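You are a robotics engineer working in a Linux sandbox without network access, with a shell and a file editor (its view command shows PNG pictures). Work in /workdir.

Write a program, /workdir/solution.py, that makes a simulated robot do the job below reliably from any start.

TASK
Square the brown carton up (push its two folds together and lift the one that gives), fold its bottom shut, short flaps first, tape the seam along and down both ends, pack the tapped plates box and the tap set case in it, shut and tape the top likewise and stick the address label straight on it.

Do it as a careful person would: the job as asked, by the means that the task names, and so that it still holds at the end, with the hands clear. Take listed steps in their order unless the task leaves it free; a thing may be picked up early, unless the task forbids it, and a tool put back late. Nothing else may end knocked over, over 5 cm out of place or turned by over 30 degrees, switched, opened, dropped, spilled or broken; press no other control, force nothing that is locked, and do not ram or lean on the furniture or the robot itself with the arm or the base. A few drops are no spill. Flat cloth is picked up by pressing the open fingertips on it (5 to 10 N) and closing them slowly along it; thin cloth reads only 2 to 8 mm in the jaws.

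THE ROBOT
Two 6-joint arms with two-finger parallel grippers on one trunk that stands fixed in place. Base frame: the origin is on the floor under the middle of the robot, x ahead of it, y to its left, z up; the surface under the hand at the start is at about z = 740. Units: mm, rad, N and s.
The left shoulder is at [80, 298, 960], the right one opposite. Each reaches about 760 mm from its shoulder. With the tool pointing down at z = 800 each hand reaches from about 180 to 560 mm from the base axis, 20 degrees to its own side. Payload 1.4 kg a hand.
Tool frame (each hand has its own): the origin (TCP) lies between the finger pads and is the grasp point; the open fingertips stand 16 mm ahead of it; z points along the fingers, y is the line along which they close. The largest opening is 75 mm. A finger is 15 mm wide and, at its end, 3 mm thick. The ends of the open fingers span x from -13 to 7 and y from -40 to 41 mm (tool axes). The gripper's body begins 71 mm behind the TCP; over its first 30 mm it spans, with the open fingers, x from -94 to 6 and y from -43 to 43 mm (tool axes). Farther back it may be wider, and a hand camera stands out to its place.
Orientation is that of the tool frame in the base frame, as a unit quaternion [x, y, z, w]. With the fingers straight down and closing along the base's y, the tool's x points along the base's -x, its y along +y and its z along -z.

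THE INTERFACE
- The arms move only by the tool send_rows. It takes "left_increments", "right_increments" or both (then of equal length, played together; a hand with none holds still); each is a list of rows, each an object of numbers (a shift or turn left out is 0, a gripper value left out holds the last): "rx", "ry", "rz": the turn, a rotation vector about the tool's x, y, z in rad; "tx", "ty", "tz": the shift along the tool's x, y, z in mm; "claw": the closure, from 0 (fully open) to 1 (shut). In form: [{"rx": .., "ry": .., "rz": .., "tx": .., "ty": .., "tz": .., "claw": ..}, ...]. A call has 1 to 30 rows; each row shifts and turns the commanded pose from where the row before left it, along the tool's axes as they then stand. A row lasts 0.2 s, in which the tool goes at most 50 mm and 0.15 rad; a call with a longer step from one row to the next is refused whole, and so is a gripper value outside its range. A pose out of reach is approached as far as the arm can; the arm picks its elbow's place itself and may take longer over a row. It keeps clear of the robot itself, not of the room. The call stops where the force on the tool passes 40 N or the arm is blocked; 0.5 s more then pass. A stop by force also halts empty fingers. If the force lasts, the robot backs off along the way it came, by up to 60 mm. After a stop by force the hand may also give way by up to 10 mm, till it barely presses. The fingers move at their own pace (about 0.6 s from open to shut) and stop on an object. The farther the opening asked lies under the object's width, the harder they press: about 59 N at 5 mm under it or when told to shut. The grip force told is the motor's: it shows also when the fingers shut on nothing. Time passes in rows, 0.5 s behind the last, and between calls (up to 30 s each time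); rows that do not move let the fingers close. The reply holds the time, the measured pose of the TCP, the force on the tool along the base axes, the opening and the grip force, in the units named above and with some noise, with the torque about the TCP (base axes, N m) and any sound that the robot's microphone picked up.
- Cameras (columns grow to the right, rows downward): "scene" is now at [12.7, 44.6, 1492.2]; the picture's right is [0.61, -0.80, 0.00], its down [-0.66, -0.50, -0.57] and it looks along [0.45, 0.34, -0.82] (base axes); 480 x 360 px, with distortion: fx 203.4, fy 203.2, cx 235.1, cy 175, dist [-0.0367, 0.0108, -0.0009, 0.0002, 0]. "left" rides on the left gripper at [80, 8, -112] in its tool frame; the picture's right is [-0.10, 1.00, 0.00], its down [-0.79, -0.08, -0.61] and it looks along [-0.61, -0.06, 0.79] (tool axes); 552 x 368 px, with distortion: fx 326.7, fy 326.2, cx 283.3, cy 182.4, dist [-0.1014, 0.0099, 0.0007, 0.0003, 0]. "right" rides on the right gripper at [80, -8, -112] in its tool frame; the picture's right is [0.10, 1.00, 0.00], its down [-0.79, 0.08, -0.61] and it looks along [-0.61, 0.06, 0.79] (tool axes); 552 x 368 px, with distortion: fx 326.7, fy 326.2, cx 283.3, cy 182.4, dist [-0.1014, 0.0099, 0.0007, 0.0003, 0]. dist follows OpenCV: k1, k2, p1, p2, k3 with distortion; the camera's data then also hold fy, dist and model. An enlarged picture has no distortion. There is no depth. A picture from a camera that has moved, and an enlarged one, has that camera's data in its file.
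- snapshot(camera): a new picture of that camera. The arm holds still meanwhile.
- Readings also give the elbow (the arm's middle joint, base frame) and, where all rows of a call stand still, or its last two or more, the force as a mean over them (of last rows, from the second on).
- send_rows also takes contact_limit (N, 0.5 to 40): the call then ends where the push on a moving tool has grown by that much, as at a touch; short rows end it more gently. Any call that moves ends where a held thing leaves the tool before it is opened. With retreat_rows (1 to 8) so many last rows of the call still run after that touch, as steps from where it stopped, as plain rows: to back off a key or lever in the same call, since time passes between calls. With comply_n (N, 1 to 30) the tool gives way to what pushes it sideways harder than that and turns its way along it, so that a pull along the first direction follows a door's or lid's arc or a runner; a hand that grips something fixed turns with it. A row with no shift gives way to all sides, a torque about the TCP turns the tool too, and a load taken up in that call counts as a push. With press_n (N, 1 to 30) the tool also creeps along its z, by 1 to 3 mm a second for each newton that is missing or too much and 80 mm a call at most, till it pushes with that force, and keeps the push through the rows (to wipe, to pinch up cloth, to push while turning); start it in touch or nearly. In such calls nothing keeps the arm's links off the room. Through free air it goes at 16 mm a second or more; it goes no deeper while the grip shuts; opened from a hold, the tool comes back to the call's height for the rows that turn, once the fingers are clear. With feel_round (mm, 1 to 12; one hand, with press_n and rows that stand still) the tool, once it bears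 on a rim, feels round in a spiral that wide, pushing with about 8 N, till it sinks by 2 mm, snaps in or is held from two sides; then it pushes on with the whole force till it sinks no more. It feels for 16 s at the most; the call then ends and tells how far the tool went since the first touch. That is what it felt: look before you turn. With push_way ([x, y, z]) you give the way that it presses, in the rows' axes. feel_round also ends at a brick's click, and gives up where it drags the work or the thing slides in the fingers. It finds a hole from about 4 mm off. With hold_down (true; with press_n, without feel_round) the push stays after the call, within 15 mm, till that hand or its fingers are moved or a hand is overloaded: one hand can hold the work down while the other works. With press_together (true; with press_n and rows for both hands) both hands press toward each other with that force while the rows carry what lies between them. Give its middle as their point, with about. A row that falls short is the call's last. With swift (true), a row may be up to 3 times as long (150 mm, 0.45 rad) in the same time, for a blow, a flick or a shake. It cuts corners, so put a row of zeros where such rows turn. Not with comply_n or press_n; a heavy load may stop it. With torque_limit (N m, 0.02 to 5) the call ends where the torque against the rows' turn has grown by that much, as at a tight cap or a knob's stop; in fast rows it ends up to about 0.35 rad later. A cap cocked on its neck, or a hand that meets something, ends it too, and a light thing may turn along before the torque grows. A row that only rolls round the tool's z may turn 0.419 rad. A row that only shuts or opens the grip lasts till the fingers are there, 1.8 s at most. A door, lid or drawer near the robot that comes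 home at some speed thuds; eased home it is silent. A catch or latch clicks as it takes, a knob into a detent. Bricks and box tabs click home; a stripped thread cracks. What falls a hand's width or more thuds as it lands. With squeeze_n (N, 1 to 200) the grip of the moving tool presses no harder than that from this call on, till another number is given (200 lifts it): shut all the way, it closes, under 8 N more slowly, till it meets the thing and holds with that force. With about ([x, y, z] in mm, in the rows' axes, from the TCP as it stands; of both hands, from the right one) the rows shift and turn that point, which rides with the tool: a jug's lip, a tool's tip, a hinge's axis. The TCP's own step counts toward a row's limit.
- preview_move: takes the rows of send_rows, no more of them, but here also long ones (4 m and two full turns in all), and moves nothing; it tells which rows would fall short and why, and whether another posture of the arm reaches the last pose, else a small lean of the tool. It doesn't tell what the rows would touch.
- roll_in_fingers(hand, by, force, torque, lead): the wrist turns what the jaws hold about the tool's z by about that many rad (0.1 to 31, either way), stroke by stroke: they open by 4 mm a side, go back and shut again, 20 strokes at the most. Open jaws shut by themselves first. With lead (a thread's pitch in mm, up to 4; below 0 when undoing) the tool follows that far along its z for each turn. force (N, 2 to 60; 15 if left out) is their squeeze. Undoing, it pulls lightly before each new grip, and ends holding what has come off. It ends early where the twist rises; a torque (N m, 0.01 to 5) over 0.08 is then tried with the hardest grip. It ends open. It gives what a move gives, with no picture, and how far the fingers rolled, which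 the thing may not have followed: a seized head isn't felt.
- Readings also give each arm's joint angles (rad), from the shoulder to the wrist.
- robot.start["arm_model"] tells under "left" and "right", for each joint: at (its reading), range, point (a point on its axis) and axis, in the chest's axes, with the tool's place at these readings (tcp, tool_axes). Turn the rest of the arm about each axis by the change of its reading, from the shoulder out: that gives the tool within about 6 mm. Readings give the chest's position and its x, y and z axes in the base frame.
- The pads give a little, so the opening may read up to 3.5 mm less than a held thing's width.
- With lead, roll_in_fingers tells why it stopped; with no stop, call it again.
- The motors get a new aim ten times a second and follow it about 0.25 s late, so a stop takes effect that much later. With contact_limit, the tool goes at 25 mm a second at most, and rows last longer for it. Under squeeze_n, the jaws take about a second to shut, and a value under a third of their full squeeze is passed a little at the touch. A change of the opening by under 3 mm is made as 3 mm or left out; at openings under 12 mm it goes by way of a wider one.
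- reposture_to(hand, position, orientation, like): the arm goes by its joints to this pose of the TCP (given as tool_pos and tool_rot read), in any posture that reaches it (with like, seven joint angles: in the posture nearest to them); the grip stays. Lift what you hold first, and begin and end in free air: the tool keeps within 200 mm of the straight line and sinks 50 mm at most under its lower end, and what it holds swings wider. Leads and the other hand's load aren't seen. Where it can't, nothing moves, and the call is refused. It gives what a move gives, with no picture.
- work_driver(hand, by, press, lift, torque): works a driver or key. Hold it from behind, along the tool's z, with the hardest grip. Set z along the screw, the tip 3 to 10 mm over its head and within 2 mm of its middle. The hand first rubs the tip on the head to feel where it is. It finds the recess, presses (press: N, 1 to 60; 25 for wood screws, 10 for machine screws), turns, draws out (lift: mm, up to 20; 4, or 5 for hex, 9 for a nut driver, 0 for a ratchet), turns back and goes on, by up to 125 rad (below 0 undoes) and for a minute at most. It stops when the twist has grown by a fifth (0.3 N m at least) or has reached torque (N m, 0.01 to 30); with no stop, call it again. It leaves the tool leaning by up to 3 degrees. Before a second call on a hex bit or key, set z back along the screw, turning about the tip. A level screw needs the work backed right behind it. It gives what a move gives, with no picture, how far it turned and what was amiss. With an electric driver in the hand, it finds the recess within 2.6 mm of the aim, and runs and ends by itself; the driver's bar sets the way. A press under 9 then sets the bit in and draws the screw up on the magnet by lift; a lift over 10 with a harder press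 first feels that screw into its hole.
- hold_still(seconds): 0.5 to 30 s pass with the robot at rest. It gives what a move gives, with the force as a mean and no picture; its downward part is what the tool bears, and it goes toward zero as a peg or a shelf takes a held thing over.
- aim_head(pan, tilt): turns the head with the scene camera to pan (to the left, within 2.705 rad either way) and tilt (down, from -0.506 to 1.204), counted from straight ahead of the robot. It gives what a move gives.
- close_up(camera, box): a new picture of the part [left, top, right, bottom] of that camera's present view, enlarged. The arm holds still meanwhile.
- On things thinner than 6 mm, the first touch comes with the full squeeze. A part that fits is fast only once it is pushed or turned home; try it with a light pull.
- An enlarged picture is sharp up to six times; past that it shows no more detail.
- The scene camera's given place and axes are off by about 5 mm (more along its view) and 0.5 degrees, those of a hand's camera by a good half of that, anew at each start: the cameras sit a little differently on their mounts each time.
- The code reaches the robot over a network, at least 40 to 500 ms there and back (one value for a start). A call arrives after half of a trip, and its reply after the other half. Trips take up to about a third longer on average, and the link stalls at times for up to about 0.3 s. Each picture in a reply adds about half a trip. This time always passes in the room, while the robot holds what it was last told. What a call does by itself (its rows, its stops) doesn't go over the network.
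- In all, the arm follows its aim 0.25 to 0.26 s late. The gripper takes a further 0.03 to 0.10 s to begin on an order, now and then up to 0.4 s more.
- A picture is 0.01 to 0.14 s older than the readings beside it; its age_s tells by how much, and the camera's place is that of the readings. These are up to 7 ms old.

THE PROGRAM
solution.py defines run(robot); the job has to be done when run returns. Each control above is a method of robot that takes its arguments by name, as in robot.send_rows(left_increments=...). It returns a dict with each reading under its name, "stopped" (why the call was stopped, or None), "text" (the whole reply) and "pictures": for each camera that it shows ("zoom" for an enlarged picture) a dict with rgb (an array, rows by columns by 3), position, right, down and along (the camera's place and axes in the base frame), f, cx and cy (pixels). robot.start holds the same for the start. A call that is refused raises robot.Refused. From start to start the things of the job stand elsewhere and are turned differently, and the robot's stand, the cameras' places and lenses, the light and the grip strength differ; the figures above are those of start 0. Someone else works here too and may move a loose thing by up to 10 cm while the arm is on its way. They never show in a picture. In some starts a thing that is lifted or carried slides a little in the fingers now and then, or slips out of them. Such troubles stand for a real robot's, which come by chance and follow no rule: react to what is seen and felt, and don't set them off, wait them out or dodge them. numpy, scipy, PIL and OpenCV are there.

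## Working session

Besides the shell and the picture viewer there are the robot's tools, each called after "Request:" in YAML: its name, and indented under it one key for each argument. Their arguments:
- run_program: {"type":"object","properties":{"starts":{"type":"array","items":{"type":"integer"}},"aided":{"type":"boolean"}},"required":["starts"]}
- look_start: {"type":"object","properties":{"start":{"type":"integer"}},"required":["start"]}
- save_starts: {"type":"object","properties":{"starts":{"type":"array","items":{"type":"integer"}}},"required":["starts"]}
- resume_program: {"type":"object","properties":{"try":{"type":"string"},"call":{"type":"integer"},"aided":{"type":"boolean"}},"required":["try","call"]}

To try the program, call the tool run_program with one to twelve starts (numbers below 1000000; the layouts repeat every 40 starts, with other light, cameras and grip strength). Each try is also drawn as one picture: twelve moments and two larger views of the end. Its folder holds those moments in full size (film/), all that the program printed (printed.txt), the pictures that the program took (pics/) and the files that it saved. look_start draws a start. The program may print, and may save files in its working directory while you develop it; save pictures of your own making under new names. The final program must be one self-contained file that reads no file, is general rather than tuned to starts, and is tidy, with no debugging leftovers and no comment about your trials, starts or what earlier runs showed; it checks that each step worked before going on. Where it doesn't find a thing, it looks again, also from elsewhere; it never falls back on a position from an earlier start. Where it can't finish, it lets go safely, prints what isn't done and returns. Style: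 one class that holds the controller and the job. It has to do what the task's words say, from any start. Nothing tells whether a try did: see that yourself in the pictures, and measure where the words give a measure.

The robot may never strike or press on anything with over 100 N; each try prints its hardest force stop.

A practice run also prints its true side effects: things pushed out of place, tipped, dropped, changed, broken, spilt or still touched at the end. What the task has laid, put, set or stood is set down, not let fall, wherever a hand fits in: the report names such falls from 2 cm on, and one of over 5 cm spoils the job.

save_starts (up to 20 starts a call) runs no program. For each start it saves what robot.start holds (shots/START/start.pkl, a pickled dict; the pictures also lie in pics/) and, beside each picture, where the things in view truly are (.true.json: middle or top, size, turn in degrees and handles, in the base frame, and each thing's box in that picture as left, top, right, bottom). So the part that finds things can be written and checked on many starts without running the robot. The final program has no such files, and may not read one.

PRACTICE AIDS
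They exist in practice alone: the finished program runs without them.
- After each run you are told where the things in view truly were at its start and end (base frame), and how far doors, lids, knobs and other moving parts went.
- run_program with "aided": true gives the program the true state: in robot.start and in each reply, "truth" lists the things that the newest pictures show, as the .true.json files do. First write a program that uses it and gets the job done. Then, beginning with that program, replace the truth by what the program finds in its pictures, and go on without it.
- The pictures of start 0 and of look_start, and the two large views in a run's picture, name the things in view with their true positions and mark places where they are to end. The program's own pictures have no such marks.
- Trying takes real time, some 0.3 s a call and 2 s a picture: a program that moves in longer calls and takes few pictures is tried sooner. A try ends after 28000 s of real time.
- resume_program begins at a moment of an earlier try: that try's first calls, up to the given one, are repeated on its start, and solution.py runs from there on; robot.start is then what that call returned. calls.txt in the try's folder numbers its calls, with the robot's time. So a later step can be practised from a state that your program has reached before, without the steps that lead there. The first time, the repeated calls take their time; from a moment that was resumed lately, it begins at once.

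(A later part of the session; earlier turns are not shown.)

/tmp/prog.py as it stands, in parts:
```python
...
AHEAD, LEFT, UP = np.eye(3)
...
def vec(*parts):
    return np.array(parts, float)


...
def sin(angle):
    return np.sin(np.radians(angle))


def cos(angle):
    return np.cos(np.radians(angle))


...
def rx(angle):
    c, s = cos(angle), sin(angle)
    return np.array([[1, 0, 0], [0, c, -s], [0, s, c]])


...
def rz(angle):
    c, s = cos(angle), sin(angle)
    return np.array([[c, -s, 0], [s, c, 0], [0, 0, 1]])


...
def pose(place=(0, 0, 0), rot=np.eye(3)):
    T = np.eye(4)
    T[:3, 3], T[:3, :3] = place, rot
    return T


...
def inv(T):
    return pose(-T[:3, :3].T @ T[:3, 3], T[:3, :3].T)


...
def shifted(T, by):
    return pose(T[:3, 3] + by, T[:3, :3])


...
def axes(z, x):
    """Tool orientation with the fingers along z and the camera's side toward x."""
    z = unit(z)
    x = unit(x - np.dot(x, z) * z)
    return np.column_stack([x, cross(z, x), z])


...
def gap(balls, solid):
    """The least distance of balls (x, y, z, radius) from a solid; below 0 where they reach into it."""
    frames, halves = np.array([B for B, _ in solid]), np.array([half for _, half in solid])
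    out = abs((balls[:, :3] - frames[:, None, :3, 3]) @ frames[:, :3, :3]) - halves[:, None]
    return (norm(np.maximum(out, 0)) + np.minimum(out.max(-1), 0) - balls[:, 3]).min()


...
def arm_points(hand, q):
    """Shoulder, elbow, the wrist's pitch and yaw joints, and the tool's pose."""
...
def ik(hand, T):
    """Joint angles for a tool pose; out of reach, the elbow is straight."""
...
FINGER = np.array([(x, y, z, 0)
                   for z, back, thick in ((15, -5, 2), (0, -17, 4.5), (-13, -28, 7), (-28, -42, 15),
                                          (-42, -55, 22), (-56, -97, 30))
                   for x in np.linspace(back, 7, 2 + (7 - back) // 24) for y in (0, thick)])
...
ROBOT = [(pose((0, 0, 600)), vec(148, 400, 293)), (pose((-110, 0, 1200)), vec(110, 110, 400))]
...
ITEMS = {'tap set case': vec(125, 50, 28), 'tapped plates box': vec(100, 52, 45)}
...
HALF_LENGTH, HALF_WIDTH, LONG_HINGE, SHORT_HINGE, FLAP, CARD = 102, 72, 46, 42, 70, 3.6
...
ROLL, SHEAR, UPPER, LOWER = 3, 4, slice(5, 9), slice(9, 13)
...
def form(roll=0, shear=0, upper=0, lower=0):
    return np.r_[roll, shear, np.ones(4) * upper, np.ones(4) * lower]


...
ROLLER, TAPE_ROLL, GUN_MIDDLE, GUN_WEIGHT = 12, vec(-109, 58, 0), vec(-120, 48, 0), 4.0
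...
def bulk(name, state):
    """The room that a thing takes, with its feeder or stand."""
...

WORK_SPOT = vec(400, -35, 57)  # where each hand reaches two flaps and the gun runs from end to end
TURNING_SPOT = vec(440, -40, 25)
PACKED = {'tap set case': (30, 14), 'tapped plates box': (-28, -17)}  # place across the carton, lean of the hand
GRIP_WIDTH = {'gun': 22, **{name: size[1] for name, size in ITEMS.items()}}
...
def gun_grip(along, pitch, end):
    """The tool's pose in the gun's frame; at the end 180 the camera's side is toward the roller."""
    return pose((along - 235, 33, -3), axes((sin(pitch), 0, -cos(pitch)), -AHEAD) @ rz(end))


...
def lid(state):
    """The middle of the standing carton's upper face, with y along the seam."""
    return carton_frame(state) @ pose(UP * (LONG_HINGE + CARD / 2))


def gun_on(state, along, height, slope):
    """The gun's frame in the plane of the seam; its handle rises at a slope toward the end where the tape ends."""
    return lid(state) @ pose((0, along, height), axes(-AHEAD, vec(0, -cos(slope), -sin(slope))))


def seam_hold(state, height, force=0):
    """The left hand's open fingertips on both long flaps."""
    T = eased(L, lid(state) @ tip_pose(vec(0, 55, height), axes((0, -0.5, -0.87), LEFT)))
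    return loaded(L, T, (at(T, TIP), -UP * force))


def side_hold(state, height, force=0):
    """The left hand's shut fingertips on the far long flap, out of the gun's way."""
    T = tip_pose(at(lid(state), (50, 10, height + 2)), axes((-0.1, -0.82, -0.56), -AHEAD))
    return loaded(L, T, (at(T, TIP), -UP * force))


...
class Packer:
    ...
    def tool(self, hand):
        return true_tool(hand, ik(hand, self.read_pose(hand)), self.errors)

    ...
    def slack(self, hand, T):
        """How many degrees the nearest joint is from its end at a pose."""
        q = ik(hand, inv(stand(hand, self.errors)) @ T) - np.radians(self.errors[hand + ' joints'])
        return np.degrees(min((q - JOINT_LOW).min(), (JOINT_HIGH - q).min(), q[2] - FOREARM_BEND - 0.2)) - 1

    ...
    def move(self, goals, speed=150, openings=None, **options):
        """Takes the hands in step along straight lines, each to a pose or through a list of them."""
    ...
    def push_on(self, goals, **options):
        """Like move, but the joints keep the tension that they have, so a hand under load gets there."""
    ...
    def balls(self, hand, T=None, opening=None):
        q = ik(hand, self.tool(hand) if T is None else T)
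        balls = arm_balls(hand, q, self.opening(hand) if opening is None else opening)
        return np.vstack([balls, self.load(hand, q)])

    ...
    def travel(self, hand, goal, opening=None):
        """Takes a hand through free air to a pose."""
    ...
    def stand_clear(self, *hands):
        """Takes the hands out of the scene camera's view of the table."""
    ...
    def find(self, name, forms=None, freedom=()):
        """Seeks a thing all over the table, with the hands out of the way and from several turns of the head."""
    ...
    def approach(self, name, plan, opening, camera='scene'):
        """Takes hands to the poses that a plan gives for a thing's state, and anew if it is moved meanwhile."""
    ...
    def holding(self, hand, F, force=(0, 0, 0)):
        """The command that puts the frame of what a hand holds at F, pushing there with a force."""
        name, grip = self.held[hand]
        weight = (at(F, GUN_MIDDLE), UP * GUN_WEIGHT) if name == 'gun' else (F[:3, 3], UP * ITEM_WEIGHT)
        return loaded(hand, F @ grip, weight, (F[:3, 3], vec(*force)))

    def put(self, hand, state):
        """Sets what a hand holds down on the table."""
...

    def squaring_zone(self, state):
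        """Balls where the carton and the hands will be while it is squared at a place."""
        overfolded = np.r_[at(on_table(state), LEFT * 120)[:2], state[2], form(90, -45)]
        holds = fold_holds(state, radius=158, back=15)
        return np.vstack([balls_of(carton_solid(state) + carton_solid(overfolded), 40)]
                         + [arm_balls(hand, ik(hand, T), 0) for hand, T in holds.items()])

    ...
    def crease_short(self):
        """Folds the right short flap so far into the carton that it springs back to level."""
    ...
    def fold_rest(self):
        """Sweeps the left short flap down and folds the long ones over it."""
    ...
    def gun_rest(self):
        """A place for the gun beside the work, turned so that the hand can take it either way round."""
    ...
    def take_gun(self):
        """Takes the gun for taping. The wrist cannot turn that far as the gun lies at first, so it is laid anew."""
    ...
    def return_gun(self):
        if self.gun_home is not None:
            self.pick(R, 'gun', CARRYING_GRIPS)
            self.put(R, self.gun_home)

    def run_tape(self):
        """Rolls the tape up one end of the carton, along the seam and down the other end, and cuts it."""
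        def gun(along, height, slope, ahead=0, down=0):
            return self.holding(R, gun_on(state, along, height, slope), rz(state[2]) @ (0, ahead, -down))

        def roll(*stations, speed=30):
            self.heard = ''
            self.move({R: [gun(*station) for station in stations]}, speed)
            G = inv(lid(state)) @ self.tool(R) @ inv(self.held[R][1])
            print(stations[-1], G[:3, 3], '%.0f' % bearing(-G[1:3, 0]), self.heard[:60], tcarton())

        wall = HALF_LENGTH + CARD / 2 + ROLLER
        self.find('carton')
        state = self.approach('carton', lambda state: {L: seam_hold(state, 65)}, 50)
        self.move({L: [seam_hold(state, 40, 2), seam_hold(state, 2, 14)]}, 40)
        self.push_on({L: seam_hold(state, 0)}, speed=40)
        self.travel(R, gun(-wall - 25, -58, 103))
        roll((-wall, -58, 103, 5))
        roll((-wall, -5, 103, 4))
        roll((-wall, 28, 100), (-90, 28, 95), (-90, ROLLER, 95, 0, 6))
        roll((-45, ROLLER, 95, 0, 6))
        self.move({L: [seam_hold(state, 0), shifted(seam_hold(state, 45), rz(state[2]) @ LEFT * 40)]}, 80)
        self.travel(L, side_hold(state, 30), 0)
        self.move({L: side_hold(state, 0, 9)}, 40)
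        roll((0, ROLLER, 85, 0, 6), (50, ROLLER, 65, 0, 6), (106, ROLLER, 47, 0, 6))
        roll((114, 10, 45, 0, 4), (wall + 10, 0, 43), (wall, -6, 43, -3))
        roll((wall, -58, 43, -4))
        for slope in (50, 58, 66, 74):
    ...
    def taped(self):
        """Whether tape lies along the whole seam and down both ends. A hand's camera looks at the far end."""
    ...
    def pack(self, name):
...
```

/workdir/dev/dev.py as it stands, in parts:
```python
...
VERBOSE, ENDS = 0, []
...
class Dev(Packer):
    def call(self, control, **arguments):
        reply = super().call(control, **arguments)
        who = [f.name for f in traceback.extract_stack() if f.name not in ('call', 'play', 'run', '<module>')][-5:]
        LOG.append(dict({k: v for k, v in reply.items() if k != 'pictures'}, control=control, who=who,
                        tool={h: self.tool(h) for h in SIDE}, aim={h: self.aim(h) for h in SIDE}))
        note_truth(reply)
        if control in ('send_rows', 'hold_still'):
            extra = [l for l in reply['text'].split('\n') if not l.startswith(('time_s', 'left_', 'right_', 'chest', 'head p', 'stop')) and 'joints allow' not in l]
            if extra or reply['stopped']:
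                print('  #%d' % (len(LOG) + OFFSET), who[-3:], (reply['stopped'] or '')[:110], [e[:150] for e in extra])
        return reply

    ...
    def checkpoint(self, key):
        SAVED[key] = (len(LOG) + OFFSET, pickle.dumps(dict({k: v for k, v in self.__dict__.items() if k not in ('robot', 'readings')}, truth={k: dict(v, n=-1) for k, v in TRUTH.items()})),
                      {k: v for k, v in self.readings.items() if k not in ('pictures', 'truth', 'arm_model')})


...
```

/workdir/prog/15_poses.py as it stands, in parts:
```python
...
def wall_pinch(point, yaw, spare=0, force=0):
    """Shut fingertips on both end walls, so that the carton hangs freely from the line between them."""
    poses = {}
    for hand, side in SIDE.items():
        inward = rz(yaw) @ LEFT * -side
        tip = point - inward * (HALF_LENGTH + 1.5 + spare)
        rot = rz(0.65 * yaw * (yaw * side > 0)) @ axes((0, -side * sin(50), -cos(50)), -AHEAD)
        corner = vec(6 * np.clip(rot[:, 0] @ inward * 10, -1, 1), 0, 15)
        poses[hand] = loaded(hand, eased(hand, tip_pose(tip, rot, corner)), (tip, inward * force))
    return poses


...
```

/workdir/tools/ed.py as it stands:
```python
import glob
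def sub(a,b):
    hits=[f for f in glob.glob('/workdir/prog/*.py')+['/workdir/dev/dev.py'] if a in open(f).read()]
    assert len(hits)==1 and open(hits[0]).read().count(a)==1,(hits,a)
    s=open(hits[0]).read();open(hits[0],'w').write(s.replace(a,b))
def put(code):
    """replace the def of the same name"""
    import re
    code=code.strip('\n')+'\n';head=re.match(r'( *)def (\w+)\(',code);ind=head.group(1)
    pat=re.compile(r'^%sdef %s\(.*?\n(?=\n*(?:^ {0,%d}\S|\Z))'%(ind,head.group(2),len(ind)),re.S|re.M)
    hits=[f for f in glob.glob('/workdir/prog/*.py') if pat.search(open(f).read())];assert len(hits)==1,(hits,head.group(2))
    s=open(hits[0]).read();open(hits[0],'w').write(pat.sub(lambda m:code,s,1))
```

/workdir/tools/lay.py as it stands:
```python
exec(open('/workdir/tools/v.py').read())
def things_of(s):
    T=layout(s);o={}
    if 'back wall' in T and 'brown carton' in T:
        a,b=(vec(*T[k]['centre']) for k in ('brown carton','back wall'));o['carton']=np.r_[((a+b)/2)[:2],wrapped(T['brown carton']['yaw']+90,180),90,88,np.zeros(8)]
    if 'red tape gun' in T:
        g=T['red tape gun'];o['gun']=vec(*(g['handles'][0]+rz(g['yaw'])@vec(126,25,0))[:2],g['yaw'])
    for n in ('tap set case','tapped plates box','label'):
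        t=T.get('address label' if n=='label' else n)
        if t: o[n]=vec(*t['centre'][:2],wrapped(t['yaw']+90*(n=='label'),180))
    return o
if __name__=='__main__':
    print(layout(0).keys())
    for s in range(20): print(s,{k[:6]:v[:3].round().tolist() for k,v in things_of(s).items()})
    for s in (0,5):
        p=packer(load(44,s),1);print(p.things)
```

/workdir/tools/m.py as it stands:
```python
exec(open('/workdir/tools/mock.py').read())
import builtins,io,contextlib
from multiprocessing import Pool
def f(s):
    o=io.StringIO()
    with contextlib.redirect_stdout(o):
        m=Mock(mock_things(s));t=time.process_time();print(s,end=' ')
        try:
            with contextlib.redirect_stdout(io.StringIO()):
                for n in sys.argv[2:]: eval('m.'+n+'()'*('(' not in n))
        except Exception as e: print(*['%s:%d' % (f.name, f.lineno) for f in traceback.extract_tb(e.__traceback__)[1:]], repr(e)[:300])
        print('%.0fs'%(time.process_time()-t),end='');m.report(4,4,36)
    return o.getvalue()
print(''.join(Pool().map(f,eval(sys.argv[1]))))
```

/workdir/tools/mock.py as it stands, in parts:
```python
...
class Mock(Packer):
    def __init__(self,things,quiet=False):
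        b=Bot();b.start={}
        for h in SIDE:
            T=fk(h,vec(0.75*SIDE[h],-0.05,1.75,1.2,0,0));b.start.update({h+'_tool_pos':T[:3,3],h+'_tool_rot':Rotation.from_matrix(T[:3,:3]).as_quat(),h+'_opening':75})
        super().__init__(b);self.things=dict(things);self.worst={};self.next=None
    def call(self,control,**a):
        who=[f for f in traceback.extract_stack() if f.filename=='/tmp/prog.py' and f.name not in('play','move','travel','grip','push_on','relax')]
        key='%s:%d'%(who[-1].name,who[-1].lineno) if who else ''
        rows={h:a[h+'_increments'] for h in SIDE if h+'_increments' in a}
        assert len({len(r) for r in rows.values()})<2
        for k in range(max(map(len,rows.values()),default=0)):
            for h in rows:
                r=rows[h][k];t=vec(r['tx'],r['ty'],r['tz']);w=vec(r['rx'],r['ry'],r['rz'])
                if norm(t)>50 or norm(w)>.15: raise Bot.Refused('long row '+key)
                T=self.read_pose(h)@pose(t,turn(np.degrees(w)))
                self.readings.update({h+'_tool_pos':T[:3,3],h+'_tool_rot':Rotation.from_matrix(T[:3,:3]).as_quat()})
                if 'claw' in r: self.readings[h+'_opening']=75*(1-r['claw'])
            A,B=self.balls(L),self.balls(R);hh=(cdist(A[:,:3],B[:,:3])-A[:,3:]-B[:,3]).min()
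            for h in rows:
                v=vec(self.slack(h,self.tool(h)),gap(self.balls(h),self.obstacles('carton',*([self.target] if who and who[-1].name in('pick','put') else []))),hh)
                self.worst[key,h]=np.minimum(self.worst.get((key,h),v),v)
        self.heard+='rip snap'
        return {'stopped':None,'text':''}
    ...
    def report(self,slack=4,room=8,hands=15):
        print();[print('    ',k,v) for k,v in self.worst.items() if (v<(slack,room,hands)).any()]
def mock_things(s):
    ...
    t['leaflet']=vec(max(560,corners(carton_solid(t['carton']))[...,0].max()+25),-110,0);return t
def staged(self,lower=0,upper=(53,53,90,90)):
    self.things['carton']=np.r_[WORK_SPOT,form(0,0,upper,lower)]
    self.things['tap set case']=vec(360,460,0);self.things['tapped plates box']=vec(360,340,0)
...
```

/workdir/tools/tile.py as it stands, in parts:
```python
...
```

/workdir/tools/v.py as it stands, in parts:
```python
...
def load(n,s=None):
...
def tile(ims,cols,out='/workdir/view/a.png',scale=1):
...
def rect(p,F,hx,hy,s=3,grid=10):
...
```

```bash
cd /workdir && grep -n "WORK_SPOT\|TURNING_SPOT" prog/*.py | cut -c1-60; cat > /tmp/e.py <<'E'
exec(open('tools/ed.py').read())
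sub("WORK_SPOT = vec(400, -35, 57)  # where each hand reaches two flaps and the gun runs from end to end\n","")
sub("TURNING_SPOT = vec(440, -40, 25)\n","")
sub("TURNING_SPOT","self.work_spot() + (40, -5, -32)")
sub('''    def squaring_zone(self, state):''','''    def work_spot(self):
        """The carton's place where each hand reaches two flaps and the gun runs from end to end."""
        return vec(np.clip(self.things['leaflet'][0] - 185, 380, 400), -35, 57)

    def squaring_zone(self, state):''')
sub('''        self.travel(R, gun(-wall - 25, -58, 103))
        roll((-wall, -58, 103, 5))
        roll((-wall, -5, 103, 4))
        roll((-wall, 28, 100),''','''        self.travel(R, gun(-wall - 16, 30, 96))
        roll((-wall - 16, -58, 96), (-wall, -58, 96, 5))
        roll((-wall, -5, 96, 4))
        roll((-wall, 28, 96),''')
E
python3 /tmp/e.py; sed -i 's/WORK_SPOT/self.work_spot()/g' prog/*.py tools/mock.py
OMP_NUM_THREADS=1 python3 tools/m.py "[2,17]" make_room square stand_up "here(0)" crease_short fold_rest take_gun run_tape "put(R,m.gun_rest())" taped turn_upright "things['carton'].__setitem__(slice(3),m.work_spot())" packs crease_short fold_rest take_gun run_tape "put(R,m.gun_rest())" taped return_gun; for n in 1 ; do :; done
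```

```text
prog/15_poses.py:5:WORK_SPOT = vec(400, -35, 57)  # where ea
prog/15_poses.py:6:TURNING_SPOT = vec(440, -40, 25)
prog/60_carton.py:17:        work = balls_of([(on_table(WORK
prog/60_carton.py:112:                self.tip_over((-50, 10
prog/60_carton.py:134:            if norm((state[:3] - WORK_
prog/60_carton.py:137:            hinges = [hinge(place, RIG
prog/60_carton.py:141:            self.things['carton'] = np
prog/70_tape.py:6:        others = self.obstacles('gun', 'ca
2 15s
     ('fold_rest:1335', 'right') [10.5  0.8 51.8]
     ('fold_rest:1339', 'left') [ 26.7 100.6  30.3]
     ('roll:1382', 'right') [28.6 -7.4 41.3]
17 18s
     ('fold_rest:1335', 'right') [10.5  0.8 73. ]
     ('fold_rest:1339', 'left') [ 26.7 100.6  30.3]
     ('roll:1382', 'right') [28.6 -7.4 41.3]
```

```bash
cd /workdir && cat > /tmp/e.py <<'E'
s=open('tools/mock.py').read()
s=s.replace("not in('play',","not in('roll','play',")
s=s.replace("""                self.worst[key,h]=np""","""                if v[1]<min(8,self.worst.get((key,h),(0,99))[1]):
                    B=self.balls(h);g={n:gap(B,bulk(n,t)) for n,t in self.things.items() if n!='carton'};g['robot']=gap(B,ROBOT);n=min(g,key=g.get)
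                    self.why[key,h]=n,int(np.argmin([gap(b[None],ROBOT if n=='robot' else bulk(n,self.things[n])) for b in B]))-2*len(FINGER)
                self.worst[key,h]=np""")
s=s.replace("self.worst={}","self.worst={};self.why={}").replace("print('    ',k,v)","print('    ',k,v,self.why.get(k,''))")
open('tools/mock.py','w').write(s)
E
python3 /tmp/e.py; OMP_NUM_THREADS=1 python3 tools/m.py "[2]" here packs crease_short fold_rest take_gun run_tape; grep -n "roll((" /tmp/prog.py | cut -c1-70
```

```text
2 6s
     ('fold_rest:1335', 'right') [25.1  0.8 96.1] ('leaflet', -11)
     ('fold_rest:1339', 'left') [ 40.9 100.6  30.3] 
     ('run_tape:1400', 'right') [29.6 -7.4 61.9] ('robot', 28)
     ('run_tape:1401', 'right') [28.6  0.8 60.5] ('robot', 28)

1392:        roll((-wall - 16, -58, 96), (-wall, -58, 96, 5))
1393:        roll((-wall, -5, 96, 4))
1394:        roll((-wall, 28, 96), (-90, 28, 95), (-90, ROLLER, 95, 0,
1395:        roll((-45, ROLLER, 95, 0, 6))
1399:        roll((0, ROLLER, 85, 0, 6), (50, ROLLER, 65, 0, 6), (106,
1400:        roll((114, 10, 45, 0, 4), (wall + 10, 0, 43), (wall, -6, 
1401:        roll((wall, -58, 43, -4))
1403:            roll((wall, -58, slope, -3))
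1406:        roll((wall + 35, -58, 55), (wall + 35, 45, 55), speed=60)
```

```bash
cd /workdir && cat > /tmp/a.py <<'E'
exec(open('tools/mock.py').read())
m=Mock(mock_things(0))
for pitch in (28,15,5):
 m.held[R]='gun',gun_grip(42,pitch,180)
 for x,y,yaw in ((380,-35,57),(400,-35,57),(380,-35,64),(380,-35,50),(380,-70,57),(380,0,57)):
    st=np.r_[x,y,yaw,form(0,0,90,90)]
    print(pitch,x,y,yaw,[(arm_points(R,ik(R,m.holding(R,gun_on(st,126,0,a))))[2][0].round().item(),round(m.slack(R,m.holding(R,gun_on(st,126,0,a))))) for a in (43,47,55)], round(m.slack(R,m.holding(R,gun_on(st,-126,30,96)))), round(m.slack(R,m.holding(R,gun_on(st,-126,100,96)))))
E
python3 /tmp/a.py
```

```text
28 380 -35 57 [(40.0, 31), (52.0, 35), (77.0, 44)] 41 34
28 400 -35 57 [(57.0, 34), (68.0, 38), (92.0, 47)] 41 25
28 380 -35 64 [(36.0, 36), (48.0, 40), (73.0, 42)] 37 17
28 380 -35 50 [(50.0, 27), (61.0, 31), (84.0, 38)] 46 46
28 380 -70 57 [(41.0, 31), (52.0, 35), (76.0, 43)] 38 33
28 380 0 57 [(40.0, 32), (52.0, 35), (77.0, 43)] 45 33
15 380 -35 57 [(47.0, 37), (57.0, 36), (77.0, 36)] 36 36
15 400 -35 57 [(62.0, 37), (72.0, 36), (93.0, 36)] 35 35
15 380 -35 64 [(45.0, 28), (55.0, 28), (77.0, 29)] 30 30
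15 380 -35 50 [(53.0, 34), (62.0, 37), (82.0, 43)] 42 42
15 380 -70 57 [(47.0, 29), (57.0, 29), (77.0, 29)] 31 31
15 380 0 57 [(46.0, 40), (57.0, 43), (78.0, 43)] 40 40
5 380 -35 57 [(54.0, 27), (63.0, 28), (81.0, 27)] 34 34
5 400 -35 57 [(69.0, 27), (78.0, 28), (96.0, 27)] 34 34
5 380 -35 64 [(54.0, 19), (63.0, 19), (82.0, 20)] 28 28
5 380 -35 50 [(58.0, 30), (67.0, 33), (84.0, 34)] 40 40
5 380 -70 57 [(55.0, 21), (63.0, 20), (80.0, 20)] 29 29
5 380 0 57 [(54.0, 29), (63.0, 31), (82.0, 34)] 39 39
```

```bash
cd /workdir && cat > /tmp/e.py <<'E'
exec(open('tools/ed.py').read())
sub("""        rot = rz(0.65 * yaw * (yaw * side > 0)) @ axes((0, -side * sin(50), -cos(50)), -AHEAD)
""","""        rot = axes((0, -side * sin(50), -cos(50)), -AHEAD)
        rot = rz(0.65 * yaw) @ rot if yaw * side > 0 else rot @ rz(yaw / 2)
""")
sub("- 185, 380, 400)","- 180, 388, 405)")
E
python3 /tmp/e.py; sed -i 's/m.report(4,4,36)/m.report(*eval(os.environ.get("LIM","4,4,28")))/' tools/m.py;  LIM=8,20,30 OMP_NUM_THREADS=1 python3 tools/m.py "[2]" "here(0)" crease_short fold_rest take_gun run_tape "put(R,m.gun_rest())" taped turn_upright "things['carton'].__setitem__(slice(3),m.work_spot())" packs crease_short fold_rest take_gun run_tape "put(R,m.gun_rest())" taped return_gun
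```

```text
2 12s
     ('approach:1003', 'left') [ 6.2 20.  70.7] 
     ('stand_clear:918', 'left') [ 6.2 27.1 63.5] 
     ('approach:1003', 'right') [  7.6   9.  190.4] 
     ('stand_clear:918', 'right') [16.3 18.4 43.5] 
     ('crease_short:1297', 'left') [  6.2 107.2  65.6] 
     ('fold_rest:1330', 'right') [ 31.8  13.5 132.6] 
     ('fold_rest:1334', 'right') [29.9  9.  95.2] 
     ('fold_rest:1336', 'right') [10.5  6.9 84.1] ('leaflet', -55)
     ('run_tape:1393', 'right') [31.5  7.2 93.7] ('leaflet', 214)
     ('run_tape:1398', 'left') [ 7.6 55.5 58.5] 
     ('run_tape:1401', 'right') [30.8 -0.9 62. ] ('robot', 28)
     ('run_tape:1402', 'right') [29.8  7.3 60.8] ('robot', 28)
     ('run_tape:1404', 'right') [31.7 12.6 57.8] 
     ('run_tape:1407', 'right') [38.6 18.4 56.7] 
     ('pack:1442', 'left') [  5.7  75.4 308.1] 
     ('pack:1448', 'left') [  5.7  74.2 304.3] 
```

```bash
cd /workdir && cat > exp/d4.py <<'E'
def experiment(p):
    for k,n in zip((13,14),ITEMS): p.pack(n);p.checkpoint(k)
    ENDS[:]=['top']
    p.crease_short();p.checkpoint(15);p.fold_rest();p.checkpoint(16)
    p.take_gun();p.checkpoint(17);p.run_tape();p.put(R,p.gun_rest());p.checkpoint(18);print(p.taped());p.return_gun();p.checkpoint(19)
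E
./build -r 056_start0 12 exp/d4.py
```

```text
resume 056_start0 436
```

Request:
resume_program:
  try: "056_start0"
  call: 436
  aided: true

```text
start 0: the program ran to its end; ended at 1185 s after 145 calls; force stops 0; side effects: none; picture: runs/057_start0/film.png
truly, at the start (base frame, mm): brown carton middle [467.0, 84.0, 742.0], turned -106.0 degrees; tapped plates box middle [304.0, 335.0, 762.0], turned 59.0 degrees; brown carton inside top [429.0, 95.0, 813.0], turned -106.0 degrees; tap set case middle [484.0, 260.0, 754.0], turned 171.0 degrees; address label middle [638.0, 216.0, 815.0], turned -59.0 degrees; brown carton back bottom flap middle [350.0, -28.0, 751.0], turned to 0.0 degrees (shut 90.0, open 0.0); brown carton back wall middle [429.0, -51.0, 751.0], turned to 178.0 degrees (shut 90.0, open 0.0); brown carton front bottom flap middle [389.0, 106.0, 742.0], turned to 0.0 degrees (shut 90.0, open 0.0); brown carton left bottom flap middle [401.0, 134.0, 748.0], turned to 0.0 degrees (shut 90.0, open 0.0); brown carton back top flap middle [507.0, -73.0, 751.0], turned to 0.0 degrees (shut 90.0, open 0.0); brown carton left wall middle [475.0, 113.0, 748.0], turned to 2.0 degrees (shut 90.0, open 0.0); thick washer middle [213.0, 501.0, 774.0], turned 0.0 degrees; brown carton front top flap middle [545.0, 61.0, 742.0], turned to 0.0 degrees (shut 90.0, open 0.0); brown carton left top flap middle [550.0, 92.0, 748.0], turned to 0.0 degrees (shut 90.0, open 0.0); jig parts board middle [183.0, 615.0, 759.0], turned 0.0 degrees; label feeder middle [660.0, 229.0, 777.0], turned -59.0 degrees
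truly, at the end (base frame, mm): brown carton middle [459.0, 13.0, 787.0], turned -39.0 degrees; tapped plates box middle [379.0, -53.0, 769.0], turned -42.0 degrees; address label middle [638.0, 216.0, 815.0], turned -59.0 degrees
truly, parts that move: brown carton back bottom flap turns from 90 (shut) to 0 (open) degrees: 0 at the start, 0 to 90.4 on the way, 90 at the end; brown carton back wall turns from 90 (shut) to 0 (open) degrees: 178 at the start, 92.7 to 178 on the way, 92.7 at the end; brown carton front bottom flap turns from 90 (shut) to 0 (open) degrees: 0 at the start, 0 to 90.4 on the way, 90 at the end; brown carton left bottom flap turns from 90 (shut) to 0 (open) degrees: 0 at the start, 0 to 90.1 on the way, 89.7 at the end; brown carton back top flap turns from 90 (shut) to 0 (open) degrees: 0 at the start, 0 to 90.4 on the way, 90.3 at the end; brown carton left wall turns from 90 (shut) to 0 (open) degrees: 2 at the start, 2 to 87.3 on the way, 87.3 at the end; brown carton front top flap turns from 90 (shut) to 0 (open) degrees: 0 at the start, 0 to 90.4 on the way, 90.3 at the end; brown carton left top flap turns from 90 (shut) to 0 (open) degrees: 0 at the start, 0 to 98.2 on the way, 90 at the end
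0.6172020175205734
[414.  -37.5 787. ] yaw 54 tilt 90 wall []  STALE {'name': 'tapped plates box', 'centre': [376.0, -47.0, 769.0], 'size': [100.0, 52.0, 45.0], 'yaw': -39.0, 'tilt': 4, 'foot_top_z': [744.0, 795.0], 'n': 34}
[413.5 -38.  787. ] yaw 52 tilt 90 wall [87.3] [1, 0, 0, 96]
  there? carton scene True [ 0.3  0.  -0.1] 0.80 pic 17
5/-1 r55 [1, 0, 8] 21/12 r53 [1, 0, 19] 34/32 r53 [1, 0, 30] 54/52 r51 [1, 0, 50] 74/74 r51 [1, 0, 72] 96/94 r52 [1, 0, 96] [416. -40. 787.] yaw 52 tilt 90 wall [87.3] [1, 0, 96, 96]
5/2 r55 [1, 3, 98] 24/24 r53 [1, 24, 98] 46/46 r53 [1, 46, 98] 68/67 r52 [1, 68, 98] 89/83 r51 [1, 86, 98] 90/85 r49 [1, 87, 98] [416. -41. 787.] yaw 52 tilt 90 wall [87.3] [1, 87, 98, 96]
5/3 r53 [4, 88, 89] 25/20 r52 [20, 89, 90] 42/40 r52 [41, 90, 90] 62/60 r51 [62, 89, 90] 82/79 r51 [82, 89, 90] 90/86 r50 [89, 89, 90] [415.5 -43.  787. ] yaw 51 tilt 90 wall [87.3] [89, 89, 90, 96]
  #538 ['run_tape', 'roll', 'move']  ['heard: rip']
(-115.8, -58, 96, 5) [   2.3 -110.3  -53.6] 97 rip [415.5 -43.  787. ] yaw 51 tilt 90 wall [87.3] [90, 90, 90, 96]
  #539 ['run_tape', 'roll', 'move']  ['heard: snap, rip, rip']
(-115.8, -5, 96, 4) [   0.5 -110.5   -0.4] 97 snap, rip, rip [415.5 -43.  787. ] yaw 51 tilt 90 wall [87.3] [90, 90, 90, 96]
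(-90, 12, 95, 0, 6) [ -7.  -93.3   8.9] 95  [415.5 -43.  787. ] yaw 51 tilt 90 wall [87.3] [90, 90, 90, 96]
  #541 ['run_tape', 'roll', 'move']  ['heard: rip']
(-45, 12, 95, 0, 6) [ -0.3 -58.7   9.5] 93 rip [415.5 -43.  787. ] yaw 51 tilt 90 wall [87.3] [90, 90, 90, 96]
  #546 ['run_tape', 'roll', 'move']  ['heard: rip, rip, rip, rip']
  #547 ['run_tape', 'roll', 'move']  ['heard: rip, rip, rip, rip']
(106, 12, 47, 0, 6) [ -0.5 100.3  11.2] 47 rip, rip, rip, riprip, rip, rip, rip [415.5 -43.  787. ] yaw 51 tilt 90 wall [87.3] [90, 90, 90, 96]
(115.8, -6, 43, -3) [  2.9 106.3   4.5] 41  [415.5 -43.  787. ] yaw 51 tilt 90 wall [87.3] [90, 90, 90, 96]
  #549 ['run_tape', 'roll', 'move']  ['heard: rip, snap, rip']
(115.8, -58, 43, -4) [ -0.4 110.1 -54.4] 42 rip, snap, rip [416.5 -44.5 787. ] yaw 51 tilt 90 wall [87.3] [90, 90, 90, 96]
  #550 ['run_tape', 'roll', 'move']  ['heard: snap']
(115.8, -58, 50, -3) [  1.8 110.8 -55.6] 49 snap [416.5 -44.5 787. ] yaw 51 tilt 90 wall [87.3] [90, 90, 90, 96]
(150.8, 45, 55) [  1.4 147.   47. ] 55  [416.5 -44.5 787. ] yaw 51 tilt 90 wall [87.3] [90, 90, 90, 96]
tape [0.5 0.4 0.5 1.1 1.  1.1 1.1 1.  1.  1.  1.  1.  1.  1.  1.  0.9]
tape [0.4 0.4 0.5]
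True
calls 145 pics 31 cpu 8
```

```bash
cd /workdir && head -12 runs/057_start0/printed.txt | cut -c1-220; cat > /tmp/a.py <<'E'
exec(open('tools/v.py').read())
D=load(57);P=D['pics']
print([(i,p['camera'][0],p['n']) for i,p in enumerate(P)])
tile([P[i] for i in (13,17,27,28)],2,scale=1.4)
E
python3 /tmp/a.py
```

```text
[414.  -37.5 787. ] yaw 54 tilt 90 wall [87.2]  [409.0, 4.0, 787.0] [-0.9  0.9 -1.2]
[414.  -37.5 787. ] yaw 54 tilt 90 wall [87.2]  [409.0, 5.0, 767.0] [-0.4  0.5 -2.4]
packed 0.6634881574900031
[414.  -37.5 787. ] yaw 54 tilt 90 wall []  STALE {'name': 'tap set case', 'centre': [409.0, 5.0, 761.0], 'size': [125.0, 50.0, 28.0], 'yaw': 144.0, 'tilt': 0, 'foot_top_z': [747.0, 775.0], 'n': 17}
[414.  -37.5 787. ] yaw 54 tilt 90 wall [87.2]  [378.0, -43.0, 793.0] [-2.3 -2.6  2.9]
[414.  -37.5 787. ] yaw 54 tilt 90 wall [87.2]  [378.0, -42.0, 776.0] [-1.6 -1.3 -1.3]
packed 0.6172020175205734
[414.  -37.5 787. ] yaw 54 tilt 90 wall []  STALE {'name': 'tapped plates box', 'centre': [376.0, -47.0, 769.0], 'size': [100.0, 52.0, 45.0], 'yaw': -39.0, 'tilt': 4, 'foot_top_z': [744.0, 795.0], 'n': 34}
[413.5 -38.  787. ] yaw 52 tilt 90 wall [87.3] [1, 0, 0, 96]
  there? carton scene True [ 0.3  0.  -0.1] 0.80 pic 17
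5/-1 r55 [1, 0, 8] 21/12 r53 [1, 0, 19] 34/32 r53 [1, 0, 30] 54/52 r51 [1, 0, 50] 74/74 r51 [1, 0, 72] 96/94 r52 [1, 0, 96] [416. -40. 787.] yaw 52 tilt 90 wall [87.3] [1, 0, 96, 96]
5/2 r55 [1, 3, 98] 24/24 r53 [1, 24, 98] 46/46 r53 [1, 46, 98] 68/67 r52 [1, 68, 98] 89/83 r51 [1, 86, 98] 90/85 r49 [1, 87, 98] [416. -41. 787.] yaw 52 tilt 90 wall [87.3] [1, 87, 98, 96]
[(0, 's', 437), (1, 's', 438), (2, 'l', 440), (3, 's', 445), (4, 's', 451), (5, 's', 452), (6, 's', 453), (7, 's', 454), (8, 's', 455), (9, 'l', 457), (10, 's', 462), (11, 's', 468), (12, 's', 469), (13, 's', 470), (14, 's', 472), (15, 's', 487), (16, 's', 488), (17, 's', 493), (18, 's', 523), (19, 's', 524), (20, 'r', 526), (21, 's', 531), (22, 's', 532), (23, 's', 534), (24, 's', 562), (25, 's', 563), (26, 's', 564), (27, 'r', 566), (28, 'r', 568), (29, 's', 577), (30, 's', 581)]
```

View /workdir/view/a.png

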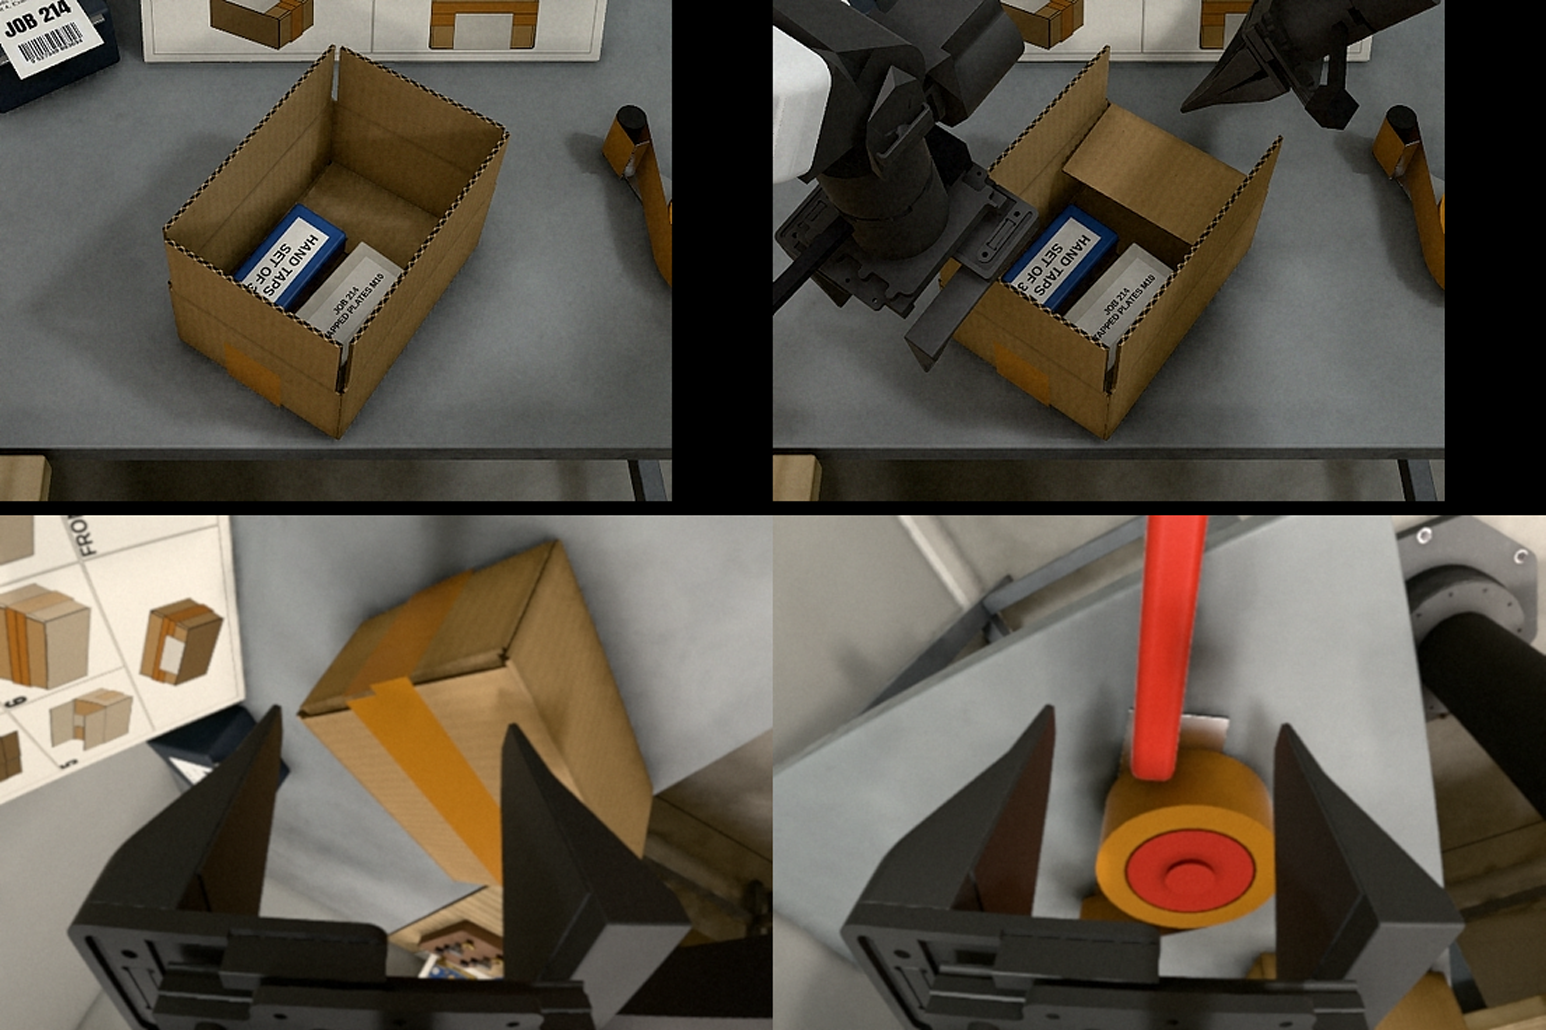

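```bash
cd /workdir && cat > /tmp/a.py <<'E'
exec(open('tools/v.py').read())
D=load(57);P=D['pics'];st=P[26]['things']['carton'];T=lid(st)
Q=load(56)['pics'];T0=lid(Q[6]['spots'][0][1])
tile([rect(P[26],T@pose((0,104,-46),rx(90)),80,60,3,20)*1.6,rect(P[27],T@pose((0,-104,-46),rx(90)),80,60,3,20)*1.3,rect(Q[6],T0@pose((0,104,-46),rx(90)),80,60,3,20)*1.6],3)
E
python3 /tmp/a.py
```

```text
(no output)
```

View /workdir/view/a.png

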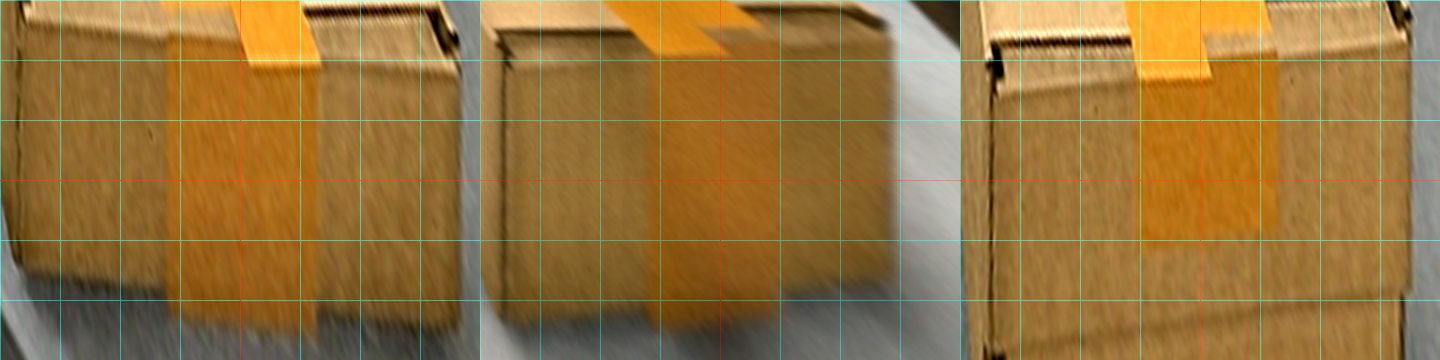

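```bash
cd /workdir && cat > exp/d4.py <<'E'
def experiment(p):
    self=p
    def gun(along, height, slope, ahead=0, down=0):
        return self.holding(R, gun_on(state, along, height, slope), rz(state[2]) @ (0, ahead, -down))
    def roll(*stations, speed=30):
        self.heard = ''
        self.move({R: [gun(*station) for station in stations]}, speed)
        G = inv(lid(state)) @ self.tool(R) @ inv(self.held[R][1])
        out.append('%.0f,%.0f %s'%(G[1,3],G[2,3],self.heard))
    out=[]
    wall = HALF_LENGTH + CARD / 2 + ROLLER
    self.find('carton')
    state = self.approach('carton', lambda state: {L: seam_hold(state, 65)}, 50)
    self.move({L: [seam_hold(state, 40, 2), seam_hold(state, 2, 14)]}, 40)
    self.push_on({L: seam_hold(state, 0)}, speed=40)
    self.travel(R, gun(-wall - 16, 30, 96))
    roll((-wall - 16, -58, 96), (-wall, -58, 96, 5))
    for z in range(-52,-3,6): roll((-wall, z, 96, 4))
    roll((-wall, 28, 96), (-90, 28, 95), (-90, ROLLER, 95, 0, 6))
    roll((-45, ROLLER, 95, 0, 6))
    self.move({L: [seam_hold(state, 0), shifted(seam_hold(state, 45), rz(state[2]) @ LEFT * 40)]}, 80)
    self.travel(L, side_hold(state, 30), 0)
    self.move({L: side_hold(state, 0, 9)}, 40)
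    roll((0, ROLLER, 85, 0, 6), (50, ROLLER, 65, 0, 6))
    for s in range(56,107,6): roll((s, ROLLER, np.interp(s,(50,106),(65,47)), 0, 6))
    roll((114, 10, 45, 0, 4));roll((wall + 10, 0, 43));roll((wall + 10, -8, 43));roll((wall, -8, 43, -3))
    for z in range(-14,-69,-6): roll((wall, z, 43, -4))
    roll((wall + 35, -58, 43));roll( (wall + 35, 45, 55), speed=60)
    print(' | '.join(out))
    self.move({L: side_hold(state, 40)}, 80)
    state[UPPER] = 90
    self.stand_clear(R, L)
E
cat > /tmp/e.py <<'E'
exec(open('tools/ed.py').read())
sub("'head p', 'stop'))","'head p', 'stop', 'heard: rip', 'heard: snap'))")
E
python3 /tmp/e.py; ./build -r 057_start0 17 exp/d4.py
```

```text
resume 057_start0 529
```

Request:
resume_program:
  try: "057_start0"
  call: 529
  aided: true

```text
start 0: the program ran to its end; ended at 1172 s after 60 calls; force stops 0; side effects: tape gun is still touched; picture: runs/058_start0/film.png
truly, at the start (base frame, mm): brown carton middle [467.0, 84.0, 742.0], turned -106.0 degrees; tapped plates box middle [304.0, 335.0, 762.0], turned 59.0 degrees; brown carton inside top [429.0, 95.0, 813.0], turned -106.0 degrees; tap set case middle [484.0, 260.0, 754.0], turned 171.0 degrees; address label middle [638.0, 216.0, 815.0], turned -59.0 degrees; brown carton back bottom flap middle [350.0, -28.0, 751.0], turned to 0.0 degrees (shut 90.0, open 0.0); brown carton back wall middle [429.0, -51.0, 751.0], turned to 178.0 degrees (shut 90.0, open 0.0); brown carton front bottom flap middle [389.0, 106.0, 742.0], turned to 0.0 degrees (shut 90.0, open 0.0); brown carton left bottom flap middle [401.0, 134.0, 748.0], turned to 0.0 degrees (shut 90.0, open 0.0); brown carton back top flap middle [507.0, -73.0, 751.0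], turned to 0.0 degrees (shut 90.0, open 0.0); brown carton left wall middle [475.0, 113.0, 748.0], turned to 2.0 degrees (shut 90.0, open 0.0); thick washer middle [213.0, 501.0, 774.0], turned 0.0 degrees; brown carton front top flap middle [545.0, 61.0, 742.0], turned to 0.0 degrees (shut 90.0, open 0.0); brown carton left top flap middle [550.0, 92.0, 748.0], turned to 0.0 degrees (shut 90.0, open 0.0); jig parts board middle [183.0, 615.0, 759.0], turned 0.0 degrees; label feeder middle [660.0, 229.0, 777.0], turned -59.0 degrees
truly, at the end (base frame, mm): brown carton middle [459.0, 14.0, 787.0], turned -39.0 degrees; tap set case middle [415.0, 2.0, 761.0], turned 140.0 degrees; address label middle [638.0, 216.0, 815.0], turned -59.0 degrees; red tape gun middle [298.0, -533.0, 1557.0], turned -42.0 degrees
truly, parts that move: brown carton back bottom flap turns from 90 (shut) to 0 (open) degrees: 0 at the start, 0 to 90.2 on the way, 90 at the end; brown carton back wall turns from 90 (shut) to 0 (open) degrees: 178 at the start, 92.7 to 178 on the way, 92.7 at the end; brown carton front bottom flap turns from 90 (shut) to 0 (open) degrees: 0 at the start, 0 to 90.2 on the way, 90 at the end; brown carton left bottom flap turns from 90 (shut) to 0 (open) degrees: 0 at the start, 0 to 89.9 on the way, 89.7 at the end; brown carton back top flap turns from 90 (shut) to 0 (open) degrees: 0 at the start, 0 to 90.4 on the way, 90.2 at the end; brown carton left wall turns from 90 (shut) to 0 (open) degrees: 2 at the start, 2 to 87.3 on the way, 87.3 at the end; brown carton front top flap turns from 90 (shut) to 0 (open) degrees: 0 at the start, 0 to 90.4 on the way, 90.3 at the end; brown carton left top flap turns from 90 (shut) to 0 (open) degrees: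 0 at the start, 0 to 98.2 on the way, 90 at the end
-111,-55 rip | -112,-50  | -112,-43 snap, rip | -112,-38  | -112,-32 rip | -112,-27  | -112,-20  | -112,-15  | -112,-9  | -111,-2  | -94,9 rip | -58,10 rip | 44,11 rip, rip, rip, riprip | 50,11  | 55,11 rip | 61,11  | 67,11  | 72,11 rip | 79,11  | 86,11  | 92,11 rip | 98,11  | 118,1  | 124,2  | 123,-6  | 112,-7 rip | 110,-11  | 110,-16  | 110,-22 rip | 111,-28  | 111,-34  | 110,-41 rip | 110,-47 snap, rip | 110,-53  | 111,-59 rip | 111,-65  | 146,-55  | 147,47 snap
calls 60 pics 5 cpu 2
```

```bash
cd /workdir
cat exp/e19.py | cut -c1-200; cut -c1-260 runs/038*/printed.txt | head -24; ls runs/038*/pics | grep png
```

```text
def lab(c):
    t=c.T['address label'];print('   label',t['n']==c.n,t['centre'],t['yaw'],t['tilt'],t['size'],t['foot_top_z'],'feeder',c.T['label feeder']['centre'])
def experiment(c):
    c.head(0.2,0.95);t=c.T['address label'];X=vec(*t['centre']);c.zoom(X,40)
    E=X+vec(-57,0,0)
    for roll in (90,-90):
        rot=axes(ry(28)@vec(1,0,0),-UP)@rz(roll);print(roll,np.degrees(ik(L,tip(E,rot))[0]))
    rot=axes(ry(28)@vec(1,0,0),vec(0,-1,0))
    c.move(left=shifted(c.cmd[L],UP*20),claws={L:30});c.swing(left=tip(E+vec(-30,0,80),rot),right=pose((430,20,850),axes((0.5,1,-0.25),-UP)@ry(30)));c.move(left=tip(E+vec(-15,0,0),rot));c.snap(L);c.sn
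    c.move(left=tip(E+vec(14,0,0),rot),v=40);c.say('in',L);lab(c);c.snap(R);c.grip(L,0);c.say('grip',L);lab(c);c.snap(R)
    for d in ((4,0,3),(-15,0,10),(-50,0,20),(-100,0,30),(-120,0,80)):
        c.move(left=tip(E+d,rot),v=40);c.say('pull',L);lab(c)
    c.snap(R);c.snap(L);c.zoom(X+vec(-80,0,40),60)
90 [-19.4  34.9 141.  -56.5  17.1  80.6]
-90 [ -3.1  33.9 145.4 -61.3   2.7 -91.5]
#9 in l p[515.6 240.7 823.3] e[-0.2  0.7  1.3] F[-0.8 -0.1 -0.5] o30.1
   label True [572.0, 240.0, 815.0] -90.0 0 [76.0, 114.0, 0.0] [814.0, 816.0] feeder [598.0, 240.0, 777.0]
#11 grip l p[521.8 239.4 836. ] e[ 6.  -0.6 14. ] F[-2.  -0.8  4.1] o0.3
   label True [578.0, 240.0, 824.0] -89.0 0 [76.0, 114.0, 0.0] [815.0, 832.0] feeder [598.0, 240.0, 777.0]
#13 pull l p[511.3 239.7 836.8] e[ 5.5 -0.3 11.8] F[ 1.7 -1.1  1.4] o0.3
   label True [566.0, 241.0, 828.0] -89.0 22 [76.0, 114.0, 0.0] [815.0, 841.0] feeder [598.0, 240.0, 777.0]
#14 pull l p[487.4 241.1 833.9] e[0.6 1.1 1.9] F[ 0.   0.3 -1.3] o0.3
   label True [542.0, 243.0, 820.0] -89.0 16 [76.0, 114.0, 0.0] [810.0, 829.0] feeder [598.0, 240.0, 777.0]
#15 pull l p[452.9 240.1 843.2] e[1.1 0.1 1.2] F[ 0.3  0.8 -0.7] o0.3
   label True [509.0, 242.0, 826.0] -89.0 6 [76.0, 114.0, 0.0] [814.0, 838.0] feeder [598.0, 240.0, 777.0]
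#16 pull l p[401.3 240.4 852.5] e[-0.5  0.4  0.5] F[-0.3  0.  -1.7] o0.3
   label True [446.0, 242.0, 811.0] -89.0 43 [76.0, 114.0, 0.0] [774.0, 848.0] feeder [598.0, 240.0, 777.0]
#17 pull l p[381.2 240.4 902.4] e[-0.6  0.4  0.4] F[ 0.7  0.5 -0.4] o0.3
   label True [426.0, 243.0, 861.0] -89.0 42 [76.0, 114.0, 0.0] [825.0, 897.0] feeder [598.0, 240.0, 777.0]
000_left.png
000_right.png
000_scene.png
002_scene.png
003_zoom.png
008_left.png
009_right.png
011_right.png
014_right.png
021_right.png
022_left.png
023_zoom.png
```

```bash
cd /workdir && d=$(ls -d runs/038*); echo $d; python3 tools/tile.py view/a.png 3 1 $d/pics/{003_zoom,008_left,011_right,014_right,021_right,022_left}.png; cat > /tmp/a.py <<'E'
exec(open('tools/mock.py').read())
for s in range(20): print(s,things_of(s).get('label'),end=' ')
E
python3 /tmp/a.py
```

```text
runs/038_start19
0 [638. 216.  31.] 1 [607. 229.  -2.] 2 [584. 254.  11.] 3 [495. 268.  -4.] 4 [570. 259.  -6.] 5 [625. 240.  17.] 6 [560. 257. -14.] 7 [622. 166.  -2.] 8 [623. 200.  14.] 9 [600. 253.  16.] 10 [622. 190.   0.] 11 [610. 261.   7.] 12 [650. 175.   4.] 13 [546. 237.  -1.] 14 [622. 190.   0.] 15 [681. 176.  -7.] 16 [637. 281.  25.] 17 [612. 228.  -6.] 18 [631. 167.  12.] 19 [572. 240.   0.] 
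```

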